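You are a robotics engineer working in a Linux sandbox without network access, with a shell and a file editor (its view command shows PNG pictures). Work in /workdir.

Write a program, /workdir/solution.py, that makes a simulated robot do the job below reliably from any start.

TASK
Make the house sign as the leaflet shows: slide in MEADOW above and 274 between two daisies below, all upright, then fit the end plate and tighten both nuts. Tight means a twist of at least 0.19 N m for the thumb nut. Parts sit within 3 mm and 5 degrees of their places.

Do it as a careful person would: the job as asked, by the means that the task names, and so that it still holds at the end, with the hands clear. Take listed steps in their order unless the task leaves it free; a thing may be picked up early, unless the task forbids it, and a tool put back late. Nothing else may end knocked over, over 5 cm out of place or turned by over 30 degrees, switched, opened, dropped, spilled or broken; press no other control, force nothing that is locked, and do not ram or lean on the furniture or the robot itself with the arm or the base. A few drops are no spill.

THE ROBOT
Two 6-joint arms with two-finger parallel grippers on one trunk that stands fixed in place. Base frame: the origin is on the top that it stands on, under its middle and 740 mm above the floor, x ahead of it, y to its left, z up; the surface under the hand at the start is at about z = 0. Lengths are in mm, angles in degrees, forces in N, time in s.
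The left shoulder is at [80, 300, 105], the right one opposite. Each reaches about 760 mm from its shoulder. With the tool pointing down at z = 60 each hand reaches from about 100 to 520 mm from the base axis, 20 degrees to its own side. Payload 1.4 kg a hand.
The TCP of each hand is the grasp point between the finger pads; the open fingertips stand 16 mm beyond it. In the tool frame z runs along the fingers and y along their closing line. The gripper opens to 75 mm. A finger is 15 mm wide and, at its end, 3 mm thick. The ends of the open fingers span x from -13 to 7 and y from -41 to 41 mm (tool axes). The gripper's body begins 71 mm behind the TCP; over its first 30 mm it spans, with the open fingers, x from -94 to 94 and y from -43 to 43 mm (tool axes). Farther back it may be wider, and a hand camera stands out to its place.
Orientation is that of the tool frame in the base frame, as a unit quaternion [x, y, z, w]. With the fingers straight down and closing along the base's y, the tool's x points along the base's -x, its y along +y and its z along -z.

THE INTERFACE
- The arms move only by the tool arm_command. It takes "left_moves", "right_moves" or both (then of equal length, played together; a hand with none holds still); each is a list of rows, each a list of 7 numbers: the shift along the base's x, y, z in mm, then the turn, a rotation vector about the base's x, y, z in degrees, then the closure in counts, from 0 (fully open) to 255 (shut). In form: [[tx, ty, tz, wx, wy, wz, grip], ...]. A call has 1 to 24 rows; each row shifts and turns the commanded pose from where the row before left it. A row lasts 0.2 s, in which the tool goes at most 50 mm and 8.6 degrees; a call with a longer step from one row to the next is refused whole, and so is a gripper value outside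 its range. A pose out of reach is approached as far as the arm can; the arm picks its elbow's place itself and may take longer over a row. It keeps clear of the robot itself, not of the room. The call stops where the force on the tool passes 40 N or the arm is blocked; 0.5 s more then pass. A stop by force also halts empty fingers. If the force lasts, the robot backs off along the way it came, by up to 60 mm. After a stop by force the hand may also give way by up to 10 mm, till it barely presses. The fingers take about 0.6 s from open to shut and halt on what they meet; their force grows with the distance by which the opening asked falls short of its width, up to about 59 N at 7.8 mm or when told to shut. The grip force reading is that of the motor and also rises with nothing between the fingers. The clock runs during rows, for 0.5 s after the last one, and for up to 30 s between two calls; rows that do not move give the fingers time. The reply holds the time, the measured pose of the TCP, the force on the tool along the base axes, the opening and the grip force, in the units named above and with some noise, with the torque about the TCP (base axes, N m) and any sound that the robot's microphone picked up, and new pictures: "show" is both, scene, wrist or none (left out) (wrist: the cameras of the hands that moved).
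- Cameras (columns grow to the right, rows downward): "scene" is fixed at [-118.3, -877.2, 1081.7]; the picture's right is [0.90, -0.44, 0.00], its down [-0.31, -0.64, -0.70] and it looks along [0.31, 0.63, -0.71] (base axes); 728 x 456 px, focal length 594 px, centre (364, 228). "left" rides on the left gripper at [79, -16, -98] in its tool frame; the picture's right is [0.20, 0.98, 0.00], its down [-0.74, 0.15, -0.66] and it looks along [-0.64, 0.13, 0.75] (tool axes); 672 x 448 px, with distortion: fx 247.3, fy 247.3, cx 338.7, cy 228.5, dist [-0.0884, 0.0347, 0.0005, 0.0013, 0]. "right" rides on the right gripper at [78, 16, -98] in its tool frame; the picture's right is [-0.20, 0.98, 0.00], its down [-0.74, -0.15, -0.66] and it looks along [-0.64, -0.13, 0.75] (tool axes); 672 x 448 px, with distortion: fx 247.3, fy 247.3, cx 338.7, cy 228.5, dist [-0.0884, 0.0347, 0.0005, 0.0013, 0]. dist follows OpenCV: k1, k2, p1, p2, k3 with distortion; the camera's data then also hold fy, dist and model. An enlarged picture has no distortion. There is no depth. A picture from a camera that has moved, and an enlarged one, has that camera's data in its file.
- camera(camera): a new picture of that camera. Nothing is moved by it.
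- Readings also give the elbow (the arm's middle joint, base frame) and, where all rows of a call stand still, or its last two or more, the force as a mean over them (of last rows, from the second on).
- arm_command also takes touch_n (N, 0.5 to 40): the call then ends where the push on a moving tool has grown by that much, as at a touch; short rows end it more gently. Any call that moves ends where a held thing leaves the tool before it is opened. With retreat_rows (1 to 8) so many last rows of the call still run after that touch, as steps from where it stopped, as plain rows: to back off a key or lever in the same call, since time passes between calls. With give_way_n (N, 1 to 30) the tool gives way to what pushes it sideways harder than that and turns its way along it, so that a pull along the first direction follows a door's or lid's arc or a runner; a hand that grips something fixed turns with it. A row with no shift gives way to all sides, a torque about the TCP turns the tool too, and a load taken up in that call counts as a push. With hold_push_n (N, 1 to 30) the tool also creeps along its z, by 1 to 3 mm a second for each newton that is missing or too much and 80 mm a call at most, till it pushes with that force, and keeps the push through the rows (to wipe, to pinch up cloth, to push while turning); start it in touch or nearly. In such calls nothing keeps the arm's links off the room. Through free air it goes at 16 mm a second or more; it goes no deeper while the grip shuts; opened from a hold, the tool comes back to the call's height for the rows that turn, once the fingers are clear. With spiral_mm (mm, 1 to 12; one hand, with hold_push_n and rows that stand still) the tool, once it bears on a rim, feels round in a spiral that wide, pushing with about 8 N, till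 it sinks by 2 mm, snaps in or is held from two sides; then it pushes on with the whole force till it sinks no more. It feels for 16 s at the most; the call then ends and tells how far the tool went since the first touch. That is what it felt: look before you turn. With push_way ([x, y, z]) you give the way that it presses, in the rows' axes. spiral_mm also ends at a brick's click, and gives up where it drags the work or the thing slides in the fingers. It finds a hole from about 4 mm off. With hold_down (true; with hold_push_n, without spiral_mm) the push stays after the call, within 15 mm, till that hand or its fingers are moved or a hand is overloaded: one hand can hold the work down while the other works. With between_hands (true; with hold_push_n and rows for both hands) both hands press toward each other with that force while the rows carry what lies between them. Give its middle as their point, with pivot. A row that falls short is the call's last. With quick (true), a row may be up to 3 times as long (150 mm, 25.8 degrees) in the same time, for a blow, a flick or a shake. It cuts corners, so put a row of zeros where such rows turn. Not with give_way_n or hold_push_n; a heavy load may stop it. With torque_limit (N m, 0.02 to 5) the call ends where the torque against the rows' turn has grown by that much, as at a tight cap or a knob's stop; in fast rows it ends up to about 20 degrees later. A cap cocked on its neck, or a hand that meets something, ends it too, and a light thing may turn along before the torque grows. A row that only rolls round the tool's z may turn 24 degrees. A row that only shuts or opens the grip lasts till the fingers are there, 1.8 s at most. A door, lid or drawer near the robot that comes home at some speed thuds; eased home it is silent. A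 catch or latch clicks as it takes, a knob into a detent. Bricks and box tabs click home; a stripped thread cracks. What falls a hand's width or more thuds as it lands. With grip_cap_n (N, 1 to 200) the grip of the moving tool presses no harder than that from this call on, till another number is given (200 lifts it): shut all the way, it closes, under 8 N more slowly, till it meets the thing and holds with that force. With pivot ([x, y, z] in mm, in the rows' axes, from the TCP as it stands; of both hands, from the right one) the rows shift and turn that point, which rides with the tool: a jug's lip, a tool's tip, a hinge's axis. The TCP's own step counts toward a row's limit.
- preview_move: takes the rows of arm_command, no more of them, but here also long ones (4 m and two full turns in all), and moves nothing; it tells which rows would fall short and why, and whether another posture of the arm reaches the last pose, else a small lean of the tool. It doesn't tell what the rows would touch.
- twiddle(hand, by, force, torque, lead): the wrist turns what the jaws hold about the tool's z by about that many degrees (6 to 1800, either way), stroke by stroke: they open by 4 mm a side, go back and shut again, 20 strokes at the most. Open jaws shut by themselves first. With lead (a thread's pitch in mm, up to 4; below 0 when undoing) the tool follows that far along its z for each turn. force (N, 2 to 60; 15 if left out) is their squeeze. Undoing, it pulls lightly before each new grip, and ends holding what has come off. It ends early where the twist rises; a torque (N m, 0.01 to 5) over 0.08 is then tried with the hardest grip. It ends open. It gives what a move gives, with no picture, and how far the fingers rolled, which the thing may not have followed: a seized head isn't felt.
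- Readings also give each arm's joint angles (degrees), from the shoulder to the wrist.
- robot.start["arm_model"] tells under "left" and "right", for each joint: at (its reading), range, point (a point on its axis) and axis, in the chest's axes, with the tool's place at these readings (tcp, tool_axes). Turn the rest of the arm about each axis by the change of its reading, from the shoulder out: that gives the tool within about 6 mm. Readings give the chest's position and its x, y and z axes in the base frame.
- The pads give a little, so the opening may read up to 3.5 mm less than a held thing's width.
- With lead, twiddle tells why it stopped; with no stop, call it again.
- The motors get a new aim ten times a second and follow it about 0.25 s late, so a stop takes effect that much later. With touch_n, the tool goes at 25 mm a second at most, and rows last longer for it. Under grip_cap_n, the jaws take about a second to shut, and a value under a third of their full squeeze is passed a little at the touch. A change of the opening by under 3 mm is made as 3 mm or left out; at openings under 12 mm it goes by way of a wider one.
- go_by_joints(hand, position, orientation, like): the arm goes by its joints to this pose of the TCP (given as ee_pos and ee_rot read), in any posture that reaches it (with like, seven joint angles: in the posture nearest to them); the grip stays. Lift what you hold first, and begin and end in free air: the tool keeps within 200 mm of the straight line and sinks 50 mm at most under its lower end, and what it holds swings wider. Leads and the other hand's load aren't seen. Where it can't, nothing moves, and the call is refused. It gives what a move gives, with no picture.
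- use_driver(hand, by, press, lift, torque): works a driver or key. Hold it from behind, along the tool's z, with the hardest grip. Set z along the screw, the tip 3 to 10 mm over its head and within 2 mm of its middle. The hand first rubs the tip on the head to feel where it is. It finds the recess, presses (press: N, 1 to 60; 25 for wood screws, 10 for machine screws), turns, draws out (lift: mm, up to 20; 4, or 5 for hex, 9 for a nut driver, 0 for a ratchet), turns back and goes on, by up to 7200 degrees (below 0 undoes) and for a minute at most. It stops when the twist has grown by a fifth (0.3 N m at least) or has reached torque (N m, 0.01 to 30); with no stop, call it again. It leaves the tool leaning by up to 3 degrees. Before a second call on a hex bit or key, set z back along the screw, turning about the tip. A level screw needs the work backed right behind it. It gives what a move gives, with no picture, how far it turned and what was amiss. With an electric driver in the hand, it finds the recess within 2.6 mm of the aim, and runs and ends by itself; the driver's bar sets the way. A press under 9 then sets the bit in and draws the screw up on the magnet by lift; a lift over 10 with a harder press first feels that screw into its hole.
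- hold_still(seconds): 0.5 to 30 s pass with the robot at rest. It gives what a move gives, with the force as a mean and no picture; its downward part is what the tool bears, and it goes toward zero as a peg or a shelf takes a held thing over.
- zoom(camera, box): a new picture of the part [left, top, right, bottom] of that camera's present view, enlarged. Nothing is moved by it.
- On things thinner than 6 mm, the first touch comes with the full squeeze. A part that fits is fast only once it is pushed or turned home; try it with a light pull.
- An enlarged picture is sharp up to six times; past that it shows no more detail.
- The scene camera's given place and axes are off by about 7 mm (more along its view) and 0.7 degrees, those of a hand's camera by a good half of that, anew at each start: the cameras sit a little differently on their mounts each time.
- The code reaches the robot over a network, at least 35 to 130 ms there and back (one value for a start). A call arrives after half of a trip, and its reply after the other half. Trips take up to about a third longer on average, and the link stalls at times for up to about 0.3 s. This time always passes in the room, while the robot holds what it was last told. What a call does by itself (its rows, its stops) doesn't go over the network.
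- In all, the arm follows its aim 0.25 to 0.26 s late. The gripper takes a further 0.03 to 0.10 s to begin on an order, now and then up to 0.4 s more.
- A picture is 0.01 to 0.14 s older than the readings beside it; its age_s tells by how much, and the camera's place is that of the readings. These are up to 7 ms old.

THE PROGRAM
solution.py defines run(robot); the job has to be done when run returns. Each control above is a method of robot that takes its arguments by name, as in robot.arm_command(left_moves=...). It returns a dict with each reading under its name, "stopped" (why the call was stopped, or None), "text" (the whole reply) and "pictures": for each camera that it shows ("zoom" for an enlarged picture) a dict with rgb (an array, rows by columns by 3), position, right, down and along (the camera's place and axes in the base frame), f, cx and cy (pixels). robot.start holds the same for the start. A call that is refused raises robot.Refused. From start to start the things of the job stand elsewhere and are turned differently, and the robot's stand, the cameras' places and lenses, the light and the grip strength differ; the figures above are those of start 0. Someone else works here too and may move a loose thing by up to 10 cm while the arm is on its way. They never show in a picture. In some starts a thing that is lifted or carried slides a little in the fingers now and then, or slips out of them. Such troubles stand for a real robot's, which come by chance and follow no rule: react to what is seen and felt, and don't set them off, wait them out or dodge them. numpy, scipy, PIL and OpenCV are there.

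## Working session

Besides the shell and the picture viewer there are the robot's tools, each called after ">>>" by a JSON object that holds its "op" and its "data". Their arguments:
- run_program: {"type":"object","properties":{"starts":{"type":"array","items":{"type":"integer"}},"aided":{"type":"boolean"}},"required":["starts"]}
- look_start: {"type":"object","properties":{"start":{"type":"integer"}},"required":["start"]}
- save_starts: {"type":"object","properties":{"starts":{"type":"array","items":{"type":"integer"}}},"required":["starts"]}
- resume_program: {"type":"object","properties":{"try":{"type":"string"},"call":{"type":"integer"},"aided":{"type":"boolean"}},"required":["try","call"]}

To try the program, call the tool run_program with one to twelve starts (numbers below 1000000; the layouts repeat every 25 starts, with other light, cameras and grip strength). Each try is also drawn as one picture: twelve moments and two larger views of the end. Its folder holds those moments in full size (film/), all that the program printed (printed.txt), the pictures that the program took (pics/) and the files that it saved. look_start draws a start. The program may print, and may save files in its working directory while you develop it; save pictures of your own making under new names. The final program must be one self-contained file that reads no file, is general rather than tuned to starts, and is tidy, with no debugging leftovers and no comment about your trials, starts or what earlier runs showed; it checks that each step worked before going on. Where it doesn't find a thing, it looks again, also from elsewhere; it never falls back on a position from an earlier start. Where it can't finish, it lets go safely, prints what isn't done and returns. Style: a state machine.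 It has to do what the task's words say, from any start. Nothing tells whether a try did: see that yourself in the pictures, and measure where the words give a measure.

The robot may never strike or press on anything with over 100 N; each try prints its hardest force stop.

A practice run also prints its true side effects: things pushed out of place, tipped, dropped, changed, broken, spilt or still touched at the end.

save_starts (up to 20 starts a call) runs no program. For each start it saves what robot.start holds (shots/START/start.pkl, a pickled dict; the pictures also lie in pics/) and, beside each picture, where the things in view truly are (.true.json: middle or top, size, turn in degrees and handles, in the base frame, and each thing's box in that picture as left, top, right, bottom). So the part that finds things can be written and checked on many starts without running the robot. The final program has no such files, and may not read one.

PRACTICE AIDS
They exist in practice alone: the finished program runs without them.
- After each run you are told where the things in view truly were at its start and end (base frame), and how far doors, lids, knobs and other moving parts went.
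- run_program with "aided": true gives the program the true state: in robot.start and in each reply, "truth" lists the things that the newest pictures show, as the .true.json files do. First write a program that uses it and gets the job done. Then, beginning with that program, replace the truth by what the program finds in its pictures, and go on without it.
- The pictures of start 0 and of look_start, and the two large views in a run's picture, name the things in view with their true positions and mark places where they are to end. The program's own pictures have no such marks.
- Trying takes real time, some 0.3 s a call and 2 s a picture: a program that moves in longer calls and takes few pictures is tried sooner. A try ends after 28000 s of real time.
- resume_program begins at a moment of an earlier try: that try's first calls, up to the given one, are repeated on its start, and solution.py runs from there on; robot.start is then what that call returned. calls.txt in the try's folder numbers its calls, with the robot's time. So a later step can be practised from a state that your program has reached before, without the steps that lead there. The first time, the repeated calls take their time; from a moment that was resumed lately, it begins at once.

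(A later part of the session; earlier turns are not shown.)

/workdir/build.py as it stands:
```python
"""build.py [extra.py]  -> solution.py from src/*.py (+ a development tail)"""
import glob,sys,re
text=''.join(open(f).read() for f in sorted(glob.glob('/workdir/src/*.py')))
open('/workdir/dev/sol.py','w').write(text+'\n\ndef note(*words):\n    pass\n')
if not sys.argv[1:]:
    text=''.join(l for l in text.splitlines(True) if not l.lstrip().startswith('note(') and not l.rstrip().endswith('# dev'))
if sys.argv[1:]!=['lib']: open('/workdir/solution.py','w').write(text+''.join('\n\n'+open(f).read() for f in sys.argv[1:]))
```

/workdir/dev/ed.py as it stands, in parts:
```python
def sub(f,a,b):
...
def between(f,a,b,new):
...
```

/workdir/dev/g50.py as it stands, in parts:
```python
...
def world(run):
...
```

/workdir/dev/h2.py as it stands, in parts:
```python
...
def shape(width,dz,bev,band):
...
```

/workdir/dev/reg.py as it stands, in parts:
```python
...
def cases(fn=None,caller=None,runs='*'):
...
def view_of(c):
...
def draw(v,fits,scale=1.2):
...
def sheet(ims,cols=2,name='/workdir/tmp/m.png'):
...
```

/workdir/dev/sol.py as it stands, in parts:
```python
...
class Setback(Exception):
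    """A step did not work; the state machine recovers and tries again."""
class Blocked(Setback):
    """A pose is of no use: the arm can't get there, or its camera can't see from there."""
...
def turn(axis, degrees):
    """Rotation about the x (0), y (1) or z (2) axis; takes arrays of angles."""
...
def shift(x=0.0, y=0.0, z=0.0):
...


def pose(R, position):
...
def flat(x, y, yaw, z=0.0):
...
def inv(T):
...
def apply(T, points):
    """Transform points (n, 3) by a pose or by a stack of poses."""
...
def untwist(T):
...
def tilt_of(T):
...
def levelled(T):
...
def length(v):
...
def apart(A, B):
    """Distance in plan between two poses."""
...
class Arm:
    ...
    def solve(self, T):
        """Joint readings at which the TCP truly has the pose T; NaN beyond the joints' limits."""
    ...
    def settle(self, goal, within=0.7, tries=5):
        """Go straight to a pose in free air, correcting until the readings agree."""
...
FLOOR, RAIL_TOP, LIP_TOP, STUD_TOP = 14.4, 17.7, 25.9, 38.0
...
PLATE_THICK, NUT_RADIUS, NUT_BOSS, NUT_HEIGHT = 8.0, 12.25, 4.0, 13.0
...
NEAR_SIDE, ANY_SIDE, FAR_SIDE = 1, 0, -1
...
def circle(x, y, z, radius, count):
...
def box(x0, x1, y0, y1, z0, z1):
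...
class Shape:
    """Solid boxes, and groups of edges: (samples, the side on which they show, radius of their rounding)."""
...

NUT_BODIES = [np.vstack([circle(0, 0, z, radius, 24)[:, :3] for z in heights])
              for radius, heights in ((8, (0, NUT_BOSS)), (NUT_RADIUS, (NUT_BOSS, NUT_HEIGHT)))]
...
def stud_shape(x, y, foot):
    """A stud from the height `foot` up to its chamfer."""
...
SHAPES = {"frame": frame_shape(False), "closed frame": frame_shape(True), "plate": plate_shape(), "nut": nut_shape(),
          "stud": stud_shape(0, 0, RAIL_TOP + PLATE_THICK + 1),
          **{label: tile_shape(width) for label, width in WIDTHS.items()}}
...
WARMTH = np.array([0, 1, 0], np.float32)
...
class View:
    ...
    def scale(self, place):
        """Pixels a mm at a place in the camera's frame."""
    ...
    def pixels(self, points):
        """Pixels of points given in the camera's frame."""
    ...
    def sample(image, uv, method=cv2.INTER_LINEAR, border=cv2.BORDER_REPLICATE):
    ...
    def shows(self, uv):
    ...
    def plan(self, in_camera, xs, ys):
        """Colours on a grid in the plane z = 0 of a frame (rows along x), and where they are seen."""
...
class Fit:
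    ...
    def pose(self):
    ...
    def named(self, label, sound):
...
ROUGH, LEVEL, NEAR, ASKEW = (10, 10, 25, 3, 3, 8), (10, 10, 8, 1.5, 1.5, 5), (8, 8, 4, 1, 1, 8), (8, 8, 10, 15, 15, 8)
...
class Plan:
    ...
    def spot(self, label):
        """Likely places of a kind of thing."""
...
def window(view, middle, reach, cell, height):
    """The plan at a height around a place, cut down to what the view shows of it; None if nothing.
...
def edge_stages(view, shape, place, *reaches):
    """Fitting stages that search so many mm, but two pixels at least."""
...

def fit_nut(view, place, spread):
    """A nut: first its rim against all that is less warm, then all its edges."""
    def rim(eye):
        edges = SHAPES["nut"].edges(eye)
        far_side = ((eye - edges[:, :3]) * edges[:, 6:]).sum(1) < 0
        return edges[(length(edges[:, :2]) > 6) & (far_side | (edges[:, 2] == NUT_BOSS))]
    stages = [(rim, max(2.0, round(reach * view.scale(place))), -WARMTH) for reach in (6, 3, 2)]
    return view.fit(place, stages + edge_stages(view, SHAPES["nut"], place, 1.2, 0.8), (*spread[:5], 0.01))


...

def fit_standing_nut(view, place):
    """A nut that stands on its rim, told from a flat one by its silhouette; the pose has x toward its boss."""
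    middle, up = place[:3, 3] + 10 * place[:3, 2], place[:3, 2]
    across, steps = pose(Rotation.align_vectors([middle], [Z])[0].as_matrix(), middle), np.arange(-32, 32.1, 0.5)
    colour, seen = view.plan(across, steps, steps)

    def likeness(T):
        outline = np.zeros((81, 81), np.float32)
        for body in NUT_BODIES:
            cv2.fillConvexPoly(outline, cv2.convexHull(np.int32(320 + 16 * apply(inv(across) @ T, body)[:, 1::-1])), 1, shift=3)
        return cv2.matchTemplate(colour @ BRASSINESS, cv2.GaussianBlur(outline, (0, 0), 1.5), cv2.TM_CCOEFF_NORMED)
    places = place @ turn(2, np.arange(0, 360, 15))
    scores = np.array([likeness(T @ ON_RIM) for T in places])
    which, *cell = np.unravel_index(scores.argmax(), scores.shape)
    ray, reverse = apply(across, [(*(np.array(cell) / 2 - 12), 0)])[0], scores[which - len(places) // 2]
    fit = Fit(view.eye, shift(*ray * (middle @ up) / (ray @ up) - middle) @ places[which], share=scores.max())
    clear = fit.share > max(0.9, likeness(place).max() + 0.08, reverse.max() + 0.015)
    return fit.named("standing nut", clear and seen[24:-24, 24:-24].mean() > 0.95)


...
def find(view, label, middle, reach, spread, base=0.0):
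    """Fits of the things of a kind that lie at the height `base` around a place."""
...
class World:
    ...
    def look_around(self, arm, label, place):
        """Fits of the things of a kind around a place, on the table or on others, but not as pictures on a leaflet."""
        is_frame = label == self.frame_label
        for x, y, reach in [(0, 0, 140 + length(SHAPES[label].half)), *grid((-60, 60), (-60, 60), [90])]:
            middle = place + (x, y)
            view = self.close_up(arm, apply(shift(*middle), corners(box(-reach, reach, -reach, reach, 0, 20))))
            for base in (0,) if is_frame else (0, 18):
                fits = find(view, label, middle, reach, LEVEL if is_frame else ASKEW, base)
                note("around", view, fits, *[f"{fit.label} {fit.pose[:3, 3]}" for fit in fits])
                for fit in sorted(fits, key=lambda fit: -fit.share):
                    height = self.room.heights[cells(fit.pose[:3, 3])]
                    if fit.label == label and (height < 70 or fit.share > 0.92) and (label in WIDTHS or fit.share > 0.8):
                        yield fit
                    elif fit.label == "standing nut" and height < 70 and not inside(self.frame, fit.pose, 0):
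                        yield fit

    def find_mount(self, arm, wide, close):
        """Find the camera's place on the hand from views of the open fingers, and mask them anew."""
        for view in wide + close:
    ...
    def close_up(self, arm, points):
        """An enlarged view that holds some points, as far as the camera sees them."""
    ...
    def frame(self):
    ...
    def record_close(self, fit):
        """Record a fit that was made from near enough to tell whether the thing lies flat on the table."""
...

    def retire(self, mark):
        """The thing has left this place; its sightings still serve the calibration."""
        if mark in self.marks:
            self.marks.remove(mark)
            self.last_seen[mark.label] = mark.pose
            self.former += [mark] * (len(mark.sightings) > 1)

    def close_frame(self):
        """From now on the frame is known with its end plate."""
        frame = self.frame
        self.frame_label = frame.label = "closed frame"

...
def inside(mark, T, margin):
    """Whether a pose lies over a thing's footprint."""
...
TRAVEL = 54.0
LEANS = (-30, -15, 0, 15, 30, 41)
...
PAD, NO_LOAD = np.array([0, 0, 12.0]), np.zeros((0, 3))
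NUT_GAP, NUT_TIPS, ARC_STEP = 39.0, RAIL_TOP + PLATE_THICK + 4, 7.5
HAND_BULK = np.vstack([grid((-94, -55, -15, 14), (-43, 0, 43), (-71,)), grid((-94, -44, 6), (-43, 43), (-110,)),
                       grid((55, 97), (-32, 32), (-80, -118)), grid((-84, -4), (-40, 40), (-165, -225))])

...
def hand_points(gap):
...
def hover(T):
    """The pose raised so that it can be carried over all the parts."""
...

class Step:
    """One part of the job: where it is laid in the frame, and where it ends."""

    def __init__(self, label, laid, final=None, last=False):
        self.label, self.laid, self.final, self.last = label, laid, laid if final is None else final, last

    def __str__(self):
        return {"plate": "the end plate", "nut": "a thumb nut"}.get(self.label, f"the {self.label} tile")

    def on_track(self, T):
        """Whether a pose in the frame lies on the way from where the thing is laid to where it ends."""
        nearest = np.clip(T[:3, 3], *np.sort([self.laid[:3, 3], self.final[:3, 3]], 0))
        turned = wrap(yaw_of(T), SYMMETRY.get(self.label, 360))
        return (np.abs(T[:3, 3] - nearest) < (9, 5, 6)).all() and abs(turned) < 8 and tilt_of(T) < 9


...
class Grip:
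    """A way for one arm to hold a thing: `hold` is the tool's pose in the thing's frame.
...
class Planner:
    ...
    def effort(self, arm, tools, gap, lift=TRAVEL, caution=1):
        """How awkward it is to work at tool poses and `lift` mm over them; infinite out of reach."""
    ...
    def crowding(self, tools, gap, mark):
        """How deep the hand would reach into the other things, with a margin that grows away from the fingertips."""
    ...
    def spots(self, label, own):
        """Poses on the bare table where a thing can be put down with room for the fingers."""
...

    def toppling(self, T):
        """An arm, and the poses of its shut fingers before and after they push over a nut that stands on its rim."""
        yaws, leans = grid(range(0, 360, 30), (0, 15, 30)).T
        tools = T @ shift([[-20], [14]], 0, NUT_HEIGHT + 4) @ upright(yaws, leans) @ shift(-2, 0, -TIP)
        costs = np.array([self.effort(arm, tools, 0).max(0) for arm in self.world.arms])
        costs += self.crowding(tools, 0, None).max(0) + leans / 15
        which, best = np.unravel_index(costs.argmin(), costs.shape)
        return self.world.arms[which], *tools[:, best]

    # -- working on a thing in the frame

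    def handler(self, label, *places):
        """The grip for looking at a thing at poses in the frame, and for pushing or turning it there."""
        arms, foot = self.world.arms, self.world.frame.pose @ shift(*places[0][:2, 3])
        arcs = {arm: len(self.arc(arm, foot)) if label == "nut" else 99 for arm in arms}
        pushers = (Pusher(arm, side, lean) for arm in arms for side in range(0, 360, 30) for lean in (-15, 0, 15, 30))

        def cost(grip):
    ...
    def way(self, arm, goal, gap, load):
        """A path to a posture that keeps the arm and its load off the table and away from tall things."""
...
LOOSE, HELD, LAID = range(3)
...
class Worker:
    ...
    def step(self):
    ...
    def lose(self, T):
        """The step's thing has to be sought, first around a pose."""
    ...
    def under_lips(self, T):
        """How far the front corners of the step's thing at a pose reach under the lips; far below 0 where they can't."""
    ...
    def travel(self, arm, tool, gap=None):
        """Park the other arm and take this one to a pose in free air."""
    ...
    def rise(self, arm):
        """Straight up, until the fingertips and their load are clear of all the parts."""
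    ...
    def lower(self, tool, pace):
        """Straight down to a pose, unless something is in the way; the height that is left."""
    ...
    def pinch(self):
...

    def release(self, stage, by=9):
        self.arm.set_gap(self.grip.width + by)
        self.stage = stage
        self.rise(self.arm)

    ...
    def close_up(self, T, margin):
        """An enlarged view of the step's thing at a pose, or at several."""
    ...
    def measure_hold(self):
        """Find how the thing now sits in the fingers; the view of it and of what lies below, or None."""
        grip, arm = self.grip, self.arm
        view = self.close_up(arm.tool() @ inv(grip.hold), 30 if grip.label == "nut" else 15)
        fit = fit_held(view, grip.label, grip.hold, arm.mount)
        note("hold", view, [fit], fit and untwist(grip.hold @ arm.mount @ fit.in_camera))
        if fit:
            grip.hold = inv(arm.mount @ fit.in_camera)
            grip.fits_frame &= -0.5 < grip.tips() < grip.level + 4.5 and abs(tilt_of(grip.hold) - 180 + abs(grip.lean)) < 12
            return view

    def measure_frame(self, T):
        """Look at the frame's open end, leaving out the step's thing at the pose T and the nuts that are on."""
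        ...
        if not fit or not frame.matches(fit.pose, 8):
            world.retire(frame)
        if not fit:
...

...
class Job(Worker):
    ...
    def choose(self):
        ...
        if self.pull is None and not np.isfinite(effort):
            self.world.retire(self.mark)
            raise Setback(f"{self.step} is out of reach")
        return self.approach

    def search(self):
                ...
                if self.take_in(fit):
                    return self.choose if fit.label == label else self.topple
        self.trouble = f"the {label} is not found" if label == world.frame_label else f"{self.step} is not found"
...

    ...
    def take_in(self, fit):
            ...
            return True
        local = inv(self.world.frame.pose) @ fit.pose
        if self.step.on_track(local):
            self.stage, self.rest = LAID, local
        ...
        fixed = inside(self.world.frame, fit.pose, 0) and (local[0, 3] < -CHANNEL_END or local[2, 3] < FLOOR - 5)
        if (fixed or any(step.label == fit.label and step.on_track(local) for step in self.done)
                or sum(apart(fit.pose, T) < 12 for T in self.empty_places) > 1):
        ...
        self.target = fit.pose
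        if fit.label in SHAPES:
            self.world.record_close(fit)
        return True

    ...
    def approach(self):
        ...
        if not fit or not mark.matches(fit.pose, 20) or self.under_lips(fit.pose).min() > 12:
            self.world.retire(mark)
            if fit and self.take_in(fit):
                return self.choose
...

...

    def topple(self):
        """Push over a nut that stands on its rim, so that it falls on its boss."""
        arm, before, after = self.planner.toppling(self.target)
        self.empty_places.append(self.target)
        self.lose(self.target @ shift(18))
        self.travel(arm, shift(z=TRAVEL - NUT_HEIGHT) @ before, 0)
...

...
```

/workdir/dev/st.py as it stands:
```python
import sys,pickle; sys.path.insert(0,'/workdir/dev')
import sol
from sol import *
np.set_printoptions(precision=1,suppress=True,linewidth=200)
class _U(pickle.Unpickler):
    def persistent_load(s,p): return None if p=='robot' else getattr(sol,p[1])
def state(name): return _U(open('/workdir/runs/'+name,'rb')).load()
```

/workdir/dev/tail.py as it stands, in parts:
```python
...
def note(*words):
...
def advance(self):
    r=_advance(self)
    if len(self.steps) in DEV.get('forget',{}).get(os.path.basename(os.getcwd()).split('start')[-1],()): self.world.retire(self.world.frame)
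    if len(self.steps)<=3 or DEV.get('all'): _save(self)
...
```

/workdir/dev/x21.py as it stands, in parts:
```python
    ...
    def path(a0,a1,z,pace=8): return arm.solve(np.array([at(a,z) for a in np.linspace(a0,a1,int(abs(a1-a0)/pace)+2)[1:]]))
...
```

```bash
cd /workdir; cat dev/cp.py; sed -n 1,84p src/c_shapes.py; ls tmp/reg; ls runs/042_start52/*.pkl
```

```text
"""cp.py RUN LIMIT CALL... : replay a run with its own solution; checkpoints at choose() on these calls; dump fit/find inputs"""
import sys,os,pickle,json; sys.path.insert(0,'/workdir/dev')
import numpy as np, harness, types
run=sys.argv[1]; d=f'/tmp/rp_{run}'; os.makedirs(d,exist_ok=True); os.chdir(d)
m=types.ModuleType('rp'); sys.modules['rp']=m; exec(open(f'/workdir/runs/{run}/solution.py').read(),m.__dict__)
m.DEV={'state':os.environ['STATE']} if 'STATE' in os.environ else {}; save=m._save; m._save=lambda s:None; m.note=lambda *a:None; out=[]; R=harness.Replay(run)
if 'STATE' in os.environ: R.calls=[None]*int(os.environ['STATE'].split('_')[-1][:-4])+R.calls
LIMIT=int(sys.argv[2]); AT=[int(a) for a in sys.argv[3:]]
def wrap(name):
    f=getattr(m,name)
    def g(view,*a,**k):
        r=f(view,*a,**k); caller=sys._getframe(1).f_code.co_name
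        if caller in ('measure_frame','set_nut','inspect','measure_hold','approach','look_around'):
            out.append(dict(fn=name,caller=caller,call=R.count,pic=dict(rgb=view.rgb,f=view.focal[0],cx=view.centre[0]+.5,cy=view.centre[1]+.5),free=np.packbits(view.free),camera=view.camera,args=a,kw=k,res=None if name=='find' else r and (r.in_camera,r.share,r.count)))
        if R.count>LIMIT: raise SystemExit('limit')
        return r
    setattr(m,name,g)
for n in ('fit_slab','fit_stud','fit_known','fit_held','find'): wrap(n)
tio=m.World.take_in_others
def take_in_others(self,views,labels):
    if self.room and len(labels)==1:
        pickle.dump(dict(views=[dict(pic=dict(rgb=v.rgb,f=v.focal[0],fy=v.focal[1],cx=v.centre[0]+.5,cy=v.centre[1]+.5,dist=v.distortion),free=np.packbits(v.free),camera=v.camera) for v in views],bare=self.plain_wood,covered=self.covered(3)),open(f'/workdir/tmp/overview_{run}.pkl','wb'))
    return tio(self,views,labels)
m.World.take_in_others=take_in_others
ch=m.Job.choose
def choose(self):
    if R.count in AT: save(self)
    return ch(self)
m.Job.choose=choose
try: m.run(R)
except SystemExit as e: print(e)
pickle.dump(out,open(f'/workdir/tmp/reg/{run}.pkl','wb')); print(run,len(out),os.listdir(d))


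# ---------------------------------------------------------------- shapes

# In the sign frame's own axes x runs toward its open end and y toward the upper row.
TILE_LENGTH, TILE_THICK, BEVEL, BAND_Y, WAVE_Y = 55.0, 8.0, 0.6, 21.2, -19.5
FLOOR, RAIL_TOP, LIP_TOP, STUD_TOP = 14.4, 17.7, 25.9, 38.0
CHANNEL_END, CHANNEL_Y = 105.2, 33.2
STUD_X, STUD_Y, STUD_RADIUS = 131.0, 67.4, 2.9
PLATE_THICK, NUT_RADIUS, NUT_BOSS, NUT_HEIGHT = 8.0, 12.25, 4.0, 13.0
LIPS, RAILS = ((-7.6, 7.6), (58.6, 74.1), (-74.1, -58.6)), ((-5, 5), (61.4, 74.1), (-74.1, -61.4))
NEAR_SIDE, ANY_SIDE, FAR_SIDE = 1, 0, -1


def segment(a, b, outward, step=4.0):
    """Edge samples as rows of point, tangent and outward direction."""
    a, b = np.array(a, float), np.array(b, float)
    count = max(2, int(length(b - a) / step))
    points = a + (np.arange(count)[:, None] + 0.5) / count * (b - a)
    return np.c_[points, np.tile(np.r_[(b - a) / length(b - a), outward], (count, 1))]


def rectangle(x0, x1, y0, y1, z, step=4.0):
    """Edge samples that run counterclockwise."""
    sides = (((x1, y0 + 1), (x1, y1 - 1), X), ((x1 - 1, y1), (x0 + 1, y1), Y),
             ((x0, y1 - 1), (x0, y0 + 1), -X), ((x0 + 1, y0), (x1 - 1, y0), -Y))
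    return np.vstack([segment((*a, z), (*b, z), outward, step) for a, b, outward in sides])


def circle(x, y, z, radius, count):
    spokes = turn(2, np.arange(count) * 360 / count)
    return np.c_[(x, y, z) + radius * spokes[:, :3, 0], spokes[:, :3, 1], spokes[:, :3, 0]]


def box(x0, x1, y0, y1, z0, z1):
    return [(x0, min(y0, y1), z0), (x1, max(y0, y1), z1)]


def corners(extent):
    return grid(*np.transpose(extent))


def hidden(eye, points, boxes):
    """Which points are hidden from the eye by one of the boxes."""
    ray = (eye - points)[:, None] + 1e-9
    a, b = (boxes[:, 0] + 0.15 - points[:, None]) / ray, (boxes[:, 1] - 0.15 - points[:, None]) / ray
    enter, leave = np.minimum(a, b).max(2), np.maximum(a, b).min(2)
    return ((leave > np.maximum(enter, 0)) & (enter < 1)).any(1)


class Shape:
    """Solid boxes, and groups of edges: (samples, the side on which they show, radius of their rounding)."""

    def __init__(self, boxes, groups, vertices=None):
        self.boxes, self.groups = np.array(boxes, float), groups
        self.vertices = corners(self.boxes[0]) if vertices is None else vertices
        self.half = self.boxes[:, 1, :2].max(0)
        self.samples = np.vstack([group[0] for group in groups])
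        self.sides, self.radii = np.repeat([group[1:] for group in groups], [len(group[0]) for group in groups], 0).T

    def edges(self, eye):
        """Edge samples that can be seen from a point of the shape's frame."""
        found, rounded = self.samples.copy(), self.radii > 0
        sight = (eye - found[:, :3]) / length(eye - found[:, :3])[:, None]
        shown = self.sides * (sight * found[:, 6:]).sum(1) >= 0.06 * np.abs(self.sides)
        grazed = np.cross(found[rounded, 3:6], sight[rounded])
        found[rounded, 6:] = grazed / length(grazed)[:, None]
        found[:, :3] += self.radii[:, None] * found[:, 6:]
        found = found[shown]
        return found if len(self.boxes) == 1 else found[~hidden(eye, found[:, :3], self.boxes)]

    def hull(self, margin=0.0):
        """Corners of the main body, widened in plan."""
        return self.vertices * (*(1 + margin / self.half), 1)

    def outline(self, eye):
        """The visible edges that have the bare table beyond them."""
        found = self.edges(eye)
        beyond = found[:, :3] + found[:, 6:]
        ground = eye + (beyond - eye) * (eye[2] / (eye[2] - beyond[:, 2]))[:, None]
        return found[~hidden(eye, ground, self.boxes)]


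def tile_shape(width):
022_start0.pkl
022_start18.pkl
022_start2.pkl
022_start5.pkl
024_start0.pkl
024_start12.pkl
024_start5.pkl
027_start3.pkl
029_start1.pkl
029_start4.pkl
029_start6.pkl
029_start7.pkl
031_start10.pkl
031_start26.pkl
031_start36.pkl
031_start8.pkl
031_start9.pkl
034_start25.pkl
035_start29.pkl
035_start62.pkl
038_start62.pkl
runs/042_start52/state_503.pkl
runs/042_start52/state_526.pkl
runs/042_start52/state_635.pkl
runs/042_start52/state_66.pkl
runs/042_start52/tap.pkl
```

```bash
cd /workdir/dev; (timeout 560 python cp.py 042_start52 900 771 > /tmp/c1.txt 2>&1 &  timeout 560 python cp.py 042_start55 2000 > /tmp/c2.txt 2>&1; wait); tail -3 /tmp/c1.txt /tmp/c2.txt
```

```text
tail: option used in invalid context -- 3
```

```bash
cd /workdir/dev; cat /tmp/c1.txt /tmp/c2.txt | cut -c1-300; cat > h43.py <<'EOF'
from reg import *
ims=[]
for c in cases('find',runs='042_start52'):
    if c['args'][0]!='nut' or c['args'][4]!=0 or not 635<c['call']<775: continue
    v=view_of(c); T=flat(415.1,328.8,0); uv=v.pixels(apply(inv(v.camera),T[:3,3][None]+(0,0,6)))
    if not v.shows(uv[None])[0,0]: continue
    s=v.scale(inv(v.camera)@T); r=int(25*s)
    im=cv2.getRectSubPix(v.rgb[:,:,::-1].copy(),(2*r,2*r),tuple(uv[0])); im=cv2.resize(im,(150,150),interpolation=cv2.INTER_CUBIC)
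    cv2.putText(im,f"{c['call']} {s:.1f}",(2,12),0,.4,(255,255,255)); ims.append(im)
print(len(ims)); sheet(ims[:48],8)
EOF
python h43.py
```

```text
limit
042_start52 298 ['log.txt', 'state_771.pkl']
The sign is assembled and both nuts are tight.
042_start55 213 ['log.txt']
13
```

View /workdir/tmp/m.png

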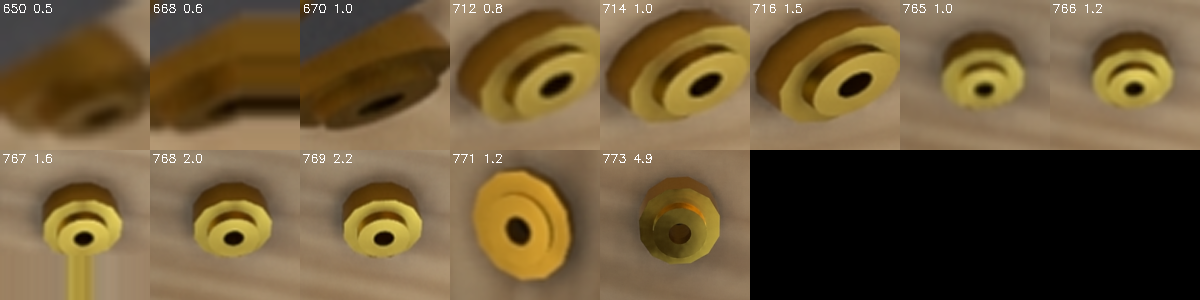

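```bash
cd /workdir; cat > tmp/e1.py <<'EOF'
import sys
sys.path.insert(0,'/workdir/dev')
from ed import *
sub('c', '''NUT_BODIES = [''', '''def upturned_nut_shape():
    r, shoulder = NUT_RADIUS, NUT_HEIGHT - NUT_BOSS
    return Shape([box(-r, r, -r, r, 0, shoulder), box(-6.5, 6.5, -6.5, 6.5, 0, NUT_HEIGHT)],
                 [(circle(0, 0, shoulder, r, 60), ANY_SIDE, 0), (circle(0, 0, 0, r, 40), NEAR_SIDE, 0),
                  (circle(0, 0, NUT_HEIGHT, 8, 40), NEAR_SIDE, 0), (circle(0, 0, NUT_HEIGHT, 3.3, 20), ANY_SIDE, 0)])


NUT_BODIES = [''')
sub('c', '''          "stud": stud_shape(''', '''          "upturned nut": upturned_nut_shape(), "stud": stud_shape(''')
between('e', 'def fit_nut(', 'def fit_standing_nut(', '''def fit_nut(view, place, spread, shape=SHAPES["nut"]):
    """A nut: first its rim against all that is less warm, then all its edges."""
    def rim(eye):
        edges = shape.edges(eye)
        far_side = ((eye - edges[:, :3]) * edges[:, 6:]).sum(1) < 0
        return edges[(length(edges[:, :2]) > 10) & (far_side | (edges[:, 2] <= NUT_BOSS))]
    stages = [(rim, max(2.0, round(reach * view.scale(place))), -WARMTH) for reach in (6, 3, 2)]
    return view.fit(place, stages + edge_stages(view, shape, place, 1.2, 0.8), (*spread[:5], 0.01))


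def fit_loose_nut(view, place, spread):
    """A nut with its hole in sight; it counts as upturned where that fits clearly better."""
    fit, label = fit_nut(view, place, spread), "nut"
    if 0.4 < fit.share < 0.92:
        other = fit_nut(view, place, spread, SHAPES["upturned nut"])
        if other.share > max(fit.share + 0.05, 0.85):
            fit, label = other, "upturned nut"
    rings = np.array([circle(0, 0, NUT_HEIGHT, radius, 12)[:, :3] for radius in (1.2, 6.5)])
    hole, top = np.median(view.sample(view.colour, view.pixels(apply(fit.in_camera, rings)))[..., 0], 1)
    return fit.named(label, fit.share > 0.7 and fit.count > 50 and top - hole > 0.12)


''')
EOF
cat dev/ed.py; python tmp/e1.py; python build.py lib; cd dev; cat > h44.py <<'EOF'
from reg import *
np.set_printoptions(precision=2)
def both(v,place,spread):
    a=fit_nut(v,place,spread); b=fit_nut(v,place,spread,SHAPES['upturned nut']); return a,b
ims=[]
for c in cases():
    if c['fn']=='fit_known' and c['args'][0]=='nut':
        v=view_of(c); T,spread=c['args'][1:3]
    elif c['fn']=='find' and c['run']=='042_start52' and c['args'][0]=='nut' and c['args'][4]==0 and c['call'] in(712,714,716,765,766,767,768,769,771):
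        v=view_of(c); T,spread=flat(415.1,328.8,0),ASKEW
    else: continue
    a,b=both(v,inv(v.camera)@T,spread); f=fit_loose_nut(v,inv(v.camera)@T,spread)
    eye=inv(a.in_camera)[:3,3]
    print(c['run'],c['call'],c['caller'],f'{a.share:.2f}/{a.count} z{a.pose[2,3]:.1f} | {b.share:.2f}/{b.count} z{b.pose[2,3]:.1f} angle {np.degrees(np.arctan2(length(eye[:2]),eye[2])):.0f}',f and f.label)
    if b.share>a.share: ims.append(draw(v,[b],.6))
sheet(ims[:16],4)
EOF
python h44.py > /tmp/o.txt; wc -l /tmp/o.txt; grep 042_start52 /tmp/o.txt; grep -v 042_start52 /tmp/o.txt | awk '{split($4,a,"/");split($7,b,"/"); if (a[1]-b[1]<0.12 || $NF!="nut") print}'
```

```text
def sub(f,a,b):
    f='/workdir/src/'+[n for n in __import__('os').listdir('/workdir/src') if n.startswith(f)][0]
    s=open(f).read(); assert s.count(a)==1,(f,a,s.count(a)); open(f,'w').write(s.replace(a,b))
def between(f,a,b,new):
    f='/workdir/src/'+[n for n in __import__('os').listdir('/workdir/src') if n.startswith(f)][0]
    s=open(f).read(); assert s.count(a)==1,(f,a,s.count(a)); i=s.index(a); j=s.index(b,i); open(f,'w').write(s[:i]+new+s[j:])
122 /tmp/o.txt
042_start52 529 approach 0.96/92 z0.6 | 0.60/61 z4.1 angle 25 nut
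042_start52 540 approach 0.98/92 z0.4 | 0.80/81 z3.9 angle 15 nut
042_start52 556 approach 0.98/94 z-0.3 | 0.66/67 z3.1 angle 24 nut
042_start52 712 look_around 0.97/96 z-4.7 | 1.00/103 z-0.9 angle 47 None
042_start52 714 look_around 0.94/93 z-4.2 | 1.00/103 z-0.2 angle 48 None
042_start52 716 look_around 0.91/90 z-3.5 | 1.00/103 z0.0 angle 48 upturned nut
042_start52 765 look_around 0.89/87 z-4.9 | 1.00/103 z-0.5 angle 41 upturned nut
042_start52 766 look_around 0.84/82 z-3.4 | 0.99/103 z0.7 angle 41 upturned nut
042_start52 767 look_around 0.80/76 z-3.6 | 0.93/96 z0.7 angle 41 upturned nut
042_start52 768 look_around 0.83/81 z-3.5 | 1.00/104 z0.5 angle 41 upturned nut
042_start52 769 look_around 0.85/83 z-3.0 | 1.00/104 z0.8 angle 41 upturned nut
042_start52 771 look_around 0.85/81 z-2.9 | 0.99/100 z1.2 angle 16 upturned nut
042_start52 773 approach 0.81/79 z-2.8 | 0.95/97 z0.7 angle 24 upturned nut
022_start18 680 inspect 0.99/96 z26.8 | 0.68/69 z30.7 angle 29 None
022_start2 527 inspect 0.14/13 z35.7 | 0.12/13 z32.3 angle 32 None
022_start2 530 inspect 0.21/20 z33.2 | 0.17/17 z34.5 angle 31 None
024_start0 747 inspect 0.99/95 z25.9 | 0.65/66 z29.8 angle 30 None
024_start0 756 inspect 1.00/97 z26.2 | 0.67/69 z30.1 angle 30 None
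024_start0 867 inspect 1.00/96 z26.0 | 0.70/72 z29.8 angle 29 None
024_start0 883 inspect 1.00/96 z26.0 | 0.66/69 z29.8 angle 29 None
024_start5 611 inspect 0.95/92 z26.3 | 0.62/64 z30.1 angle 30 None
024_start5 622 inspect 0.98/95 z26.0 | 0.65/67 z29.7 angle 31 None
024_start5 693 inspect 0.98/95 z25.7 | 0.69/71 z29.7 angle 31 None
027_start3 655 inspect 0.96/92 z26.1 | 0.64/65 z29.9 angle 28 None
027_start3 671 inspect 0.98/94 z26.1 | 0.65/66 z30.0 angle 28 None
027_start3 774 inspect 1.00/96 z26.4 | 0.65/66 z30.2 angle 29 None
027_start3 786 inspect 0.99/95 z26.6 | 0.66/67 z30.3 angle 28 None
029_start4 620 inspect 0.96/93 z26.7 | 0.61/62 z30.5 angle 31 None
029_start4 630 inspect 0.93/89 z26.5 | 0.60/61 z30.3 angle 30 None
029_start4 850 inspect 0.96/92 z26.2 | 0.65/66 z30.1 angle 31 None
029_start6 661 inspect 0.99/95 z27.0 | 0.69/71 z30.9 angle 30 None
029_start6 671 inspect 1.00/96 z26.7 | 0.66/69 z30.5 angle 31 None
029_start6 744 inspect 0.96/93 z26.8 | 0.71/73 z30.6 angle 29 None
029_start6 760 inspect 0.98/95 z27.0 | 0.71/73 z30.7 angle 29 None
029_start7 805 inspect 1.00/96 z26.6 | 0.75/78 z30.3 angle 28 None
029_start7 815 inspect 1.00/96 z26.5 | 0.76/78 z30.2 angle 28 None
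029_start7 835 approach 0.46/45 z16.4 | 0.46/42 z12.9 angle 58 None
029_start7 842 approach 0.41/40 z-0.6 | 0.40/40 z-0.4 angle 51 None
029_start7 848 approach 0.30/29 z-0.4 | 0.31/32 z-0.1 angle 35 None
029_start7 855 approach 0.07/7 z-4.8 | 0.08/7 z-4.2 angle 52 None
029_start7 865 approach 0.54/52 z18.4 | 0.45/41 z14.2 angle 63 None
029_start7 886 approach 0.00/0 z19.8 | 0.00/0 z19.9 angle 27 None
029_start7 1022 inspect 0.99/95 z26.3 | 0.67/68 z30.1 angle 28 None
029_start7 1035 inspect 0.98/94 z26.1 | 0.73/74 z29.9 angle 28 None
031_start10 628 inspect 1.00/96 z26.2 | 0.66/67 z30.0 angle 27 None
031_start10 644 inspect 1.00/96 z26.1 | 0.65/66 z29.8 angle 27 None
031_start10 719 inspect 0.95/92 z26.6 | 0.69/70 z30.3 angle 27 None
031_start10 730 inspect 0.99/95 z26.5 | 0.69/70 z30.3 angle 27 None
031_start36 643 inspect 0.98/94 z26.7 | 0.63/63 z30.5 angle 28 None
031_start36 655 inspect 0.97/93 z26.6 | 0.64/64 z30.5 angle 28 None
031_start36 733 inspect 0.97/94 z26.3 | 0.65/67 z30.1 angle 29 None
031_start8 666 inspect 1.00/97 z26.0 | 0.68/69 z29.8 angle 28 None
031_start8 675 inspect 1.00/96 z25.9 | 0.72/73 z29.7 angle 28 None
031_start8 745 inspect 0.97/93 z26.0 | 0.64/67 z29.7 angle 28 None
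031_start8 758 inspect 0.97/93 z26.0 | 0.66/68 z29.7 angle 29 None
035_start29 841 approach 0.00/0 z19.2 | 0.00/0 z19.0 angle 53 None
035_start29 894 approach 0.42/41 z2.7 | 0.34/32 z4.2 angle 56 None
```

```bash
cd /workdir; grep -n "retire\|last_seen" src/*.py; cat > tmp/e1.py <<'EOF'
import sys
sys.path.insert(0,'/workdir/dev')
from ed import *
between('e', 'def fit_loose_nut(', 'def fit_standing_nut(', '''def fit_loose_nut(view, place, spread):
    """A nut with its dark hole, or one that lies upside down if that fits clearly better."""
    fit = fit_nut(view, place, spread)
    if 0.4 < fit.share < 0.92:
        other = fit_nut(view, place, spread, SHAPES["upturned nut"])
        if other.share > max(fit.share + 0.05, 0.88):
            return other.named("upturned nut", other.count > 70)
    rings = np.array([circle(0, 0, NUT_HEIGHT, radius, 12)[:, :3] for radius in (1.2, 7.5)])
    hole, top = np.median(view.sample(view.colour, view.pixels(apply(fit.in_camera, rings)))[..., 0], 1)
    return fit.named("nut", fit.share > 0.7 and fit.count > 50 and top - hole > 0.12)


''')
sub('f', '''                    elif fit.label == "standing nut" and height < 70 and not inside(self.frame, fit.pose, 0):
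                        yield fit
''', '''                    elif fit.label == "standing nut" and height < 70 and not inside(self.frame, fit.pose, 0):
                        yield fit
                    elif fit.label == "upturned nut" and height < 70:
                        yield fit
''')
sub('f', '''    def retire(self, mark):
        """The thing has left this place; its sightings still serve the calibration."""
        if mark in self.marks:
            self.marks.remove(mark)
            self.last_seen[mark.label] = mark.pose
            self.former += [mark] * (len(mark.sightings) > 1)
''', '''    def retire(self, mark):
        """The thing has left this place; its sightings still serve the calibration."""
        if mark in self.marks:
            self.marks.remove(mark)
            self.former += [mark] * (len(mark.sightings) > 1)

    def miss(self, mark):
        """The thing has to be sought, first around its mark."""
        self.retire(mark)
        self.last_seen[mark.label] = mark.pose
''')
sub('h', '''            world.retire(frame)''', '''            world.miss(frame)''')
sub('i', '''            self.world.retire(self.mark)
            raise Setback(f"{self.step} is out of reach")''', '''            self.world.miss(self.mark)
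            raise Setback(f"{self.step} is out of reach")''')
sub('i', '''            self.world.retire(mark)
            if fit and''', '''            self.world.miss(mark)
            if fit and''')
sub('i', '''                    return self.choose if fit.label == label else self.topple''', '''                    return {"standing nut": self.topple, "upturned nut": self.tip_up}.get(fit.label, self.choose)''')
sub('i', '''        local = inv(self.world.frame.pose) @ fit.pose
        if self.step.on_track(local):''', '''        local, upright = inv(self.world.frame.pose) @ fit.pose, fit.label == self.step.label
        if upright and self.step.on_track(local):''')
sub('i', '''any(step.label == fit.label and step.on_track(local) for step in self.done)''', '''any(step.label == self.step.label and step.on_track(local) for step in self.done)''')
sub('i', '''        if fit.label in SHAPES:
            self.world.record_close(fit)''', '''        if upright:
            self.world.record_close(fit)''')
sub('i', '''    def topple(self):''', '''    def tip_up(self):
        """Take a nut that lies upside down with the hand leaning one way, and stand it on its rim leaning the other way."""
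        place, lower_rim = levelled(self.target), shift(z=-2.5)
        self.grip, tipped = self.planner.tipping(lower_rim @ place)
        self.lose(place)
        self.travel(self.arm, hover(place) @ self.grip.hold, self.grip.gap)
        view = self.close_up(place, 30)
        fit = fit_nut(view, inv(view.camera) @ place, NEAR, SHAPES["upturned nut"])
        note("upturned", view, [fit], untwist(inv(place) @ fit.pose), self.arm.name, tipped[:3, 3])
        if fit.share < 0.75:
            self.empty_places.append(place)
            raise Blocked(f"{self.step} is not seen where it was")
        self.take_hold(lower_rim @ shift(*(fit.pose - place)[:3, 3]) @ place @ self.grip.hold)
        self.rise(self.arm)
        self.travel(self.arm, shift(z=TRAVEL) @ tipped)
        self.lower(tipped, pace=4)
        self.release(LOOSE)
        self.lose(tipped)
        return self.search

    def topple(self):''')
sub('i', '''        grip, arm = self.grip, self.arm
        tool = self.target @ grip.hold
        arm.settle(shift(z=16) @ tool, within=1.6)
        if self.lower(tool, pace=6) > 2.5 and self.lower(shift(z=-1.5) @ tool, pace=3) > 6.5:
            raise Blocked("the fingers met something on the way down")
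        self.pinch()
        self.world.retire(self.mark)
        self.dragged_from.pop(self.mark.label, None)
        self.stage, back = HELD, self.under_lips(self.target).max() + 4
''', '''        """Take the thing up, drawing it from under the lips first if it has got there."""
        self.take_hold(self.target @ self.grip.hold)
        self.world.retire(self.mark)
        self.dragged_from.pop(self.mark.label, None)
        arm, back = self.arm, self.under_lips(self.target).max() + 4
''')
sub('h', '''    def release(self, stage, by=9):''', '''    def take_hold(self, tool):
        """Lower the open fingers to a pose around the thing, and shut them."""
        self.arm.settle(shift(z=16) @ tool, within=1.6)
        if self.lower(tool, pace=6) > 2.5 and self.lower(shift(z=-1.5) @ tool, pace=3) > 6.5:
            raise Blocked("the fingers met something on the way down")
        self.pinch()
        self.stage = HELD

    def release(self, stage, by=9):''')
sub('g', '''    def toppling(self, T):''', '''    def tipping(self, T):
        """A steep grip on a nut, and a tool pose that leans so far back that the nut then stands on its rim."""
        places, plans = (self.spots("nut", None)[:, None] @ turn(2, np.arange(0, 360, 30))).reshape(-1, 4, 4) @ TIPPED, []
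        for arm in self.world.arms:
            choices = [Grip(arm, "nut", side, LEANS[-1]) for side in range(0, 360, 30)]
            taking, leaving = self.taking(choices, T, None), self.taking(choices[:1], places, None)[0] + apart(places, T) / 200
            plans.append((taking.min() + leaving.min(), choices[taking.argmin()], places[leaving.argmin()] @ choices[0].hold))
        return min(plans, key=lambda plan: plan[0])[1:]

    def toppling(self, T):''')
sub('g', '''NUT_GAP, NUT_TIPS, ARC_STEP''' + ''' = 39.0, RAIL_TOP + PLATE_THICK + 4, 7.5
''', '''NUT_GAP, NUT_TIPS, ARC_STEP = 39.0, RAIL_TOP + PLATE_THICK + 4, 7.5
TIPPED = shift(z=NUT_RADIUS - 1) @ turn(1, 78) @ shift(z=-7)
''')
EOF
python tmp/e1.py; python build.py lib; cp /tmp/rp_042_start52/state_771.pkl runs/042_start52/; sed -i 's/self.world.retire(self.world.frame)/self.world.miss(self.world.frame)/' dev/tail.py; cd dev; cat > h45.py <<'EOF'
from st import *
j=state('042_start52/state_771.pkl'); import time; t=time.time()
for T in (flat(415,329,0)@shift(z=-2.5), j.world.frame.pose@shift(131,-67.4,23), flat(150,100,0), flat(640,-200,0), flat(230,100,0)):
    g,tool=j.planner.tipping(T)
    print(g.arm.name, g.arm.solve(T@g.hold), j.planner.taking([g],T,None), tool[:3,3], g.arm.solve(tool), 180-tilt_of(tool), apply(tool,hand_points(24.5))[:,2].min(), time.time()-t)
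EOF
python h45.py; cat > h46.py <<'EOF'
from reg import *
n=0
for c in cases('find'):
    if c['args'][0]!='nut': continue
    n+=1
    if n%2!=int(sys.argv[1]): continue
    for f in find(view_of(c),*c['args']):
        if f.label=='upturned nut': print(c['run'],c['call'],f.pose[:3,3],round(f.share,2),f.count,flush=True)
print(n)
EOF
(python h46.py 0 & python h46.py 1; wait)
```

```text
src/f_world.py:218:        self.marks, self.former, self.last_seen = [], [], {}
src/f_world.py:292:    def retire(self, mark):
src/f_world.py:296:            self.last_seen[mark.label] = mark.pose
src/f_world.py:329:            if label in self.last_seen:
src/f_world.py:330:                too_far |= ~footprint(self.last_seen[label], SHAPES[label].half + 130)
src/h_work.py:42:        self.stage, self.world.last_seen[self.step.label] = LOOSE, T
src/h_work.py:163:            world.retire(frame)
src/i_job.py:77:            self.world.retire(self.mark)
src/i_job.py:88:        near = world.last_seen.get(label, np.mean([mark.pose for mark in world.marks] or [shift(300)], 0))
src/i_job.py:142:            self.world.retire(mark)
src/i_job.py:166:        self.world.retire(self.mark)
src/i_job.py:191:        self.world.retire(self.mark)
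left [  5.9  -0.3 137.9   2.4   4.2   2.7] [1.1] [450.  261.9  21.8] [ 14.1  40.   89.5  62.7  36.9 -74.3] 37.0 5.59427175841283 0.17972350120544434
right [ 43.3  -2.5 130.8  19.1 -30.2 -38.7] [1.2] [ 285.3 -106.    21.8] [ 21.   34.7  99.4  70.3 -28.9  45.1] 37.0 5.59427175841283 0.36746764183044434
right [ 75.8   9.  125.3   2.5 -10.4  -9.3] [1.1] [110.3 119.   21.8] [ 65.8  31.7 101.2  40.2 -38.8  98.2] 37.0 5.59427175841283 0.5530977249145508
right [11.7 43.9 73.8 19.9  7.3  9.8] [1.1] [ 519.  -164.7   21.8] [ 33.7  48.7  72.5  59.9  36.5 -84.8] 37.0 5.59427175841283 0.706165075302124
left [ -67.2    5.6  125.7   55.9  -39.5 -101.3] [1.3] [194.  114.7  21.8] [-77.6  27.1 111.9  71.3 -23.2  34.8] 37.0 5.59427175841283 0.8931453227996826
035_start29 686 [607.  328.9  -1.6] 0.88 89
035_start29 862 [393.6 719.6  16.1] 0.9 84
042_start52 773 [414.1 329.9   0.8] 0.95 97
042_start52 668 [589.7  -1.6  -0.8] 0.95 88
680
042_start52 771 [415.4 328.9   1.2] 1.0 100
680
```

```bash
cd /workdir; cat > tmp/e1.py <<'EOF'
import sys
sys.path.insert(0,'/workdir/dev')
from ed import *
sub('i', '''                    return {"standing nut": self.topple, "upturned nut": self.tip_up}.get(fit.label, self.choose)''',
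'''                    self.empty_places += [fit.pose] * (fit.label != label)
                    return {"standing nut": self.topple, "upturned nut": self.tip_up}.get(fit.label, self.choose)''')
sub('i', '''            self.empty_places.append(place)
''', '')
sub('i', '''        self.empty_places.append(self.target)
''', '')
sub('g', '''        return min(plans, key=lambda plan: plan[0])[1:]
''', '''        return cheapest(plans)
''')
between('g', '        costs = np.array([self.effort(arm, tools, 0).max(0) for arm in self.world.arms])', '\n    # -- working on', '''        extra = self.crowding(tools, 0, None).max(0) + leans / 15
        return cheapest((cost, arm, *pair) for arm in self.world.arms
                        for cost, *pair in zip(self.effort(arm, tools, 0).max(0) + extra, *tools))
''')
sub('g', '''class Step:''', '''def cheapest(plans):
    """Of plans that begin with their effort, the rest of the easiest one."""
    effort, *rest = min(plans, key=lambda plan: plan[0])
    if not np.isfinite(effort):
        raise Setback("a thing lies out of reach")
    return rest


class Step:''')
EOF
python tmp/e1.py; echo '{"state":"042_start52/state_771.pkl"}' > dev/cfg.json; python build.py dev/tail.py; cd dev; cat > h47.py <<'EOF'
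from reg import *
for c in cases('find',runs='042_start52'):
    if c['args'][0]!='nut' or c['args'][4]!=0 or c['call'] not in (712,714,716,765,766,767,768,769): continue
    print(c['call'],c['args'][1:3],[(f.label,f.pose[:3,3],round(f.share,2)) for f in find(view_of(c),*c['args'])])
from st import *
j=state('042_start52/state_771.pkl'); print(j.planner.toppling(flat(400,300,30)))
EOF
python h47.py
```

```text
712 (array([340., 140.]), np.float64(157.3241161390704)) []
714 (array([280., 200.]), np.float64(90.0)) []
716 (array([400., 200.]), np.float64(90.0)) []
765 (array([340., 280.]), np.float64(157.3241161390704)) []
766 (array([280., 220.]), np.float64(90.0)) []
767 (array([280., 340.]), np.float64(90.0)) []
768 (array([400., 220.]), np.float64(90.0)) []
769 (array([400., 340.]), np.float64(90.0)) []
[<sol.Arm object at 0x7fd471924ad0>, array([[ -1. ,   0. ,   0. , 384.7],
       [  0. ,   1. ,  -0. , 290. ],
       [ -0. ,   0. ,  -1. ,  33. ],
       [  0. ,   0. ,   0. ,   1. ]]), array([[ -1. ,   0. ,   0. , 414.1],
       [  0. ,   1. ,  -0. , 307. ],
       [ -0. ,   0. ,  -1. ,  33. ],
       [  0. ,   0. ,   0. ,   1. ]])]
```

>>> {"op": "resume_program", "data": {"try": "042_start52", "call": 771}}

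```text
start 52: the program ran to its end; ended at 1311 s after 125 calls; force stops 0; side effects: none; picture: runs/043_start52/film.png
truly, at the start (base frame, mm): slate sign frame middle [329.0, 104.0, 19.0], turned -89.0 degrees; letter m tile middle [150.0, 28.0, 4.0], turned 35.0 degrees; letter e tile middle [187.0, 323.0, 4.0], turned -75.0 degrees; letter a tile middle [453.0, 377.0, 4.0], turned -3.0 degrees; letter d tile middle [581.0, -130.0, 4.0], turned -125.0 degrees; letter w tile middle [192.0, 114.0, 4.0], turned -27.0 degrees; daisy tile middle [482.0, 476.0, 4.0], turned -97.0 degrees; number two tile middle [364.0, -182.0, 4.0], turned -112.0 degrees; number seven tile middle [93.0, 154.0, 4.0], turned -153.0 degrees; number four tile middle [400.0, -284.0, 4.0], turned 2.0 degrees; daisy tile middle [182.0, -230.0, 4.0], turned 1.0 degrees; end plate middle [461.0, 135.0, 10.0], turned 0.0 degrees; thumb nut middle [429.0, 299.0, 7.0], turned -84.0 degrees; thumb nut middle [497.0, -47.0, 7.0], turned -89.0 degrees; number five tile middle [369.0, 430.0, 4.0], turned -94.0 degrees; sun picture tile middle [368.0, -467.0, 5.0], turned 2.0 degrees
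truly, at the end (base frame, mm): slate sign frame middle [329.0, 104.0, 19.0], turned -89.0 degrees; letter m tile middle [361.0, 192.0, 18.0], turned -89.0 degrees; letter e tile middle [362.0, 158.0, 18.0], turned -89.0 degrees; letter a tile middle [362.0, 123.0, 18.0], turned -89.0 degrees; letter d tile middle [363.0, 88.0, 18.0], turned -89.0 degrees; letter o tile middle [363.0, 53.0, 18.0], turned -89.0 degrees; letter w tile middle [364.0, 18.0, 18.0], turned -89.0 degrees; daisy tile middle [295.0, 188.0, 18.0], turned -89.0 degrees; number two tile middle [296.0, 146.0, 18.0], turned -89.0 degrees; number seven tile middle [297.0, 104.0, 18.0], turned -89.0 degrees; number four tile middle [298.0, 62.0, 18.0], turned -89.0 degrees; daisy tile middle [299.0, 20.0, 18.0], turned -89.0 degrees; end plate middle [333.0, -28.0, 28.0], turned 91.0 degrees; thumb nut middle [266.0, -29.0, 32.0], turned 39.0 degrees; thumb nut middle [400.0, -26.0, 32.0], turned 25.0 degrees; sail picture tile middle [274.0, -467.0, 5.0], turned -85.0 degrees
The sign is assembled and both nuts are tight.
```

```bash
cd /workdir; grep -v "^stroke\|^twist\|^gap 2[23]\...\? 24.50$" runs/043_start52/log.txt | cut -c1-150 | head -70; cd dev; cat > h47.py <<'EOF'
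from reg import *
for c in cases('find',runs='042_start52'):
    if c['args'][0]!='nut' or c['args'][4]!=0 or c['call'] not in (765,767,769): continue
    v=view_of(c); plan=window(v,*c['args'][1:3],2.0,9); print(c['call'],plan.xs[[0,-1]],plan.ys[[0,-1]],[p[:2,3] for p in plan.spot('nut')])
    for p in plan.spot('nut'):
        a=fit_nut(v,inv(v.camera)@p,ASKEW); b=fit_nut(v,inv(v.camera)@p,ASKEW,SHAPES['upturned nut']); print(a.share,a.pose[:3,3],b.share,b.count,b.pose[:3,3])
EOF
python h47.py
```

```text
-- choose nut #771 719s
grip left 24.50 0 0.19 [415.1 328.8   0. ]
-- approach nut #771 720s
measure v001 None 0.97/98
SETBACK a thumb nut is not seen where it was
-- recover nut #773 723s
-- choose nut #774 724s
-- search nut #774 724s
around v002 1.00/103 upturned nut [413.9 329.4   1.8]
-- tip_up nut #777 726s
upturned v003 0.99/91 [-2.8 -0.7 -3.2  0.   0.3 -0. ] left [475.  313.1  21.8]
lowered [0.6 0.4 0.7] 0.13 [0.1, -0.2, 1.1]
lowered [-1.   0.4  0.3] 0.35 [0.5, -1.0, 2.5]
-- search nut #792 742s
around v004 0.97/0 standing nut [475.3 325.4   0. ]
-- topple nut #795 744s
-- search nut #803 751s
around v005 1.00/96 nut [475.4 304.6   0.5]
-- choose nut #807 755s
grip left 24.50 0 0.35 [475.4 304.6   0. ]
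-- approach nut #807 757s
measure v006 0.97/93
at [-0.8 -0.2  0.1  0.   0.   0. ]
-- grasp nut #809 759s
lowered [ 0.1 -0.2  0.4] 0.24 [0.6, 0.0, 1.1]
-- carry nut #814 763s
to True [131.  -67.4  38. ] -150.00
-- set_nut nut #815 768s
hold v007 1.00/55 [-0.8  0.4 -0.2  0.3  0.4  0. ]
frame v008 0.96/195 [ 0.8 -0.8  0.5  0.1 -0.1  0. ]
stud v009 1.00/29 [131.  -67.1   0. ]
over [ 0.3 -0.2 -0.1] 0.08
lowered [0.5 0.1 1.7] 0.11 [0.4, 0.0, 3.6]
-- check_nut nut #825 778s
frame v010 0.96/234 [ 0.1  0.5  0.8  0.  -0.2  0. ]
inspect v011 0.99/96 [ 131.   -67.    31.6    0.1   -0.1 -150. ] left 0
-- turn_nut nut #829 781s
arc 240.00 left 0.00
lowered [-0.7 -0.4  1.5] 0.25 [0.2, -0.2, 0.9]
-- check_nut nut #873 895s
frame v012 0.96/185 [-0.1 -0.6  1.  -0.1 -0.3  0.1]
inspect v013 0.98/95 [130.8 -67.   25.4  -0.    0.1  -0. ] right 0
-- tighten_nut nut #878 902s
arc 247.50 right 0.00
lowered [ 0.3 -0.   1.8] 0.22 [0.0, 0.3, 1.4]
-- check_nut nut #890 917s
frame v014 0.96/200 [ 0.3 -0.5  0.9 -0.1 -0.2  0.2]
inspect v015 0.97/94 [130.7 -67.   25.6  -0.    0.   -0. ] right 0
-- advance nut #893 919s
-- choose #893 919s
-- finish #893 919s
765 [200.7 496.7] [122.7 436.7] [array([304.7, 186.7]), array([406.7, 328.7]), array([268.7, 236.7]), array([400.7, 164.7]), array([328.7, 154.7]), array([398.7, 136.7]), array([368.7, 140.7])]
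0.422680412371134 [303.5 186.1  -0.6] 0.47572815533980584 49 [305.2 186.2  -1. ]
0.8979591836734694 [413.3 330.6  -3.4] 0.6116504854368932 63 [407.4 327.9   1.4]
0.18292682926829268 [269.1 239.2  -0.4] 0.17894736842105263 17 [268.8 239.9  -2.1]
0.5 [400.6 164.4  -2. ] 0.5619047619047619 59 [396.9 162.5  -3.7]
0.32653061224489793 [329.2 153.5  -0.9] 0.3592233009708738 37 [328.5 156.   -2.1]
0.42857142857142855 [395.  134.9  -2.8] 0.4519230769230769 47 [397.7 138.6  -4. ]
0.5154639175257731 [368.  144.4   5. ] 0.3942307692307692 41 [368.6 141.    3.4]
767 [200. 370.] [250. 430.] []
769 [310. 490.] [250. 430.] [array([406., 328.])]
0.8367346938775511 [412.7 330.2  -2.5] 0.4368932038834951 45 [408.1 328.6   1.2]
```

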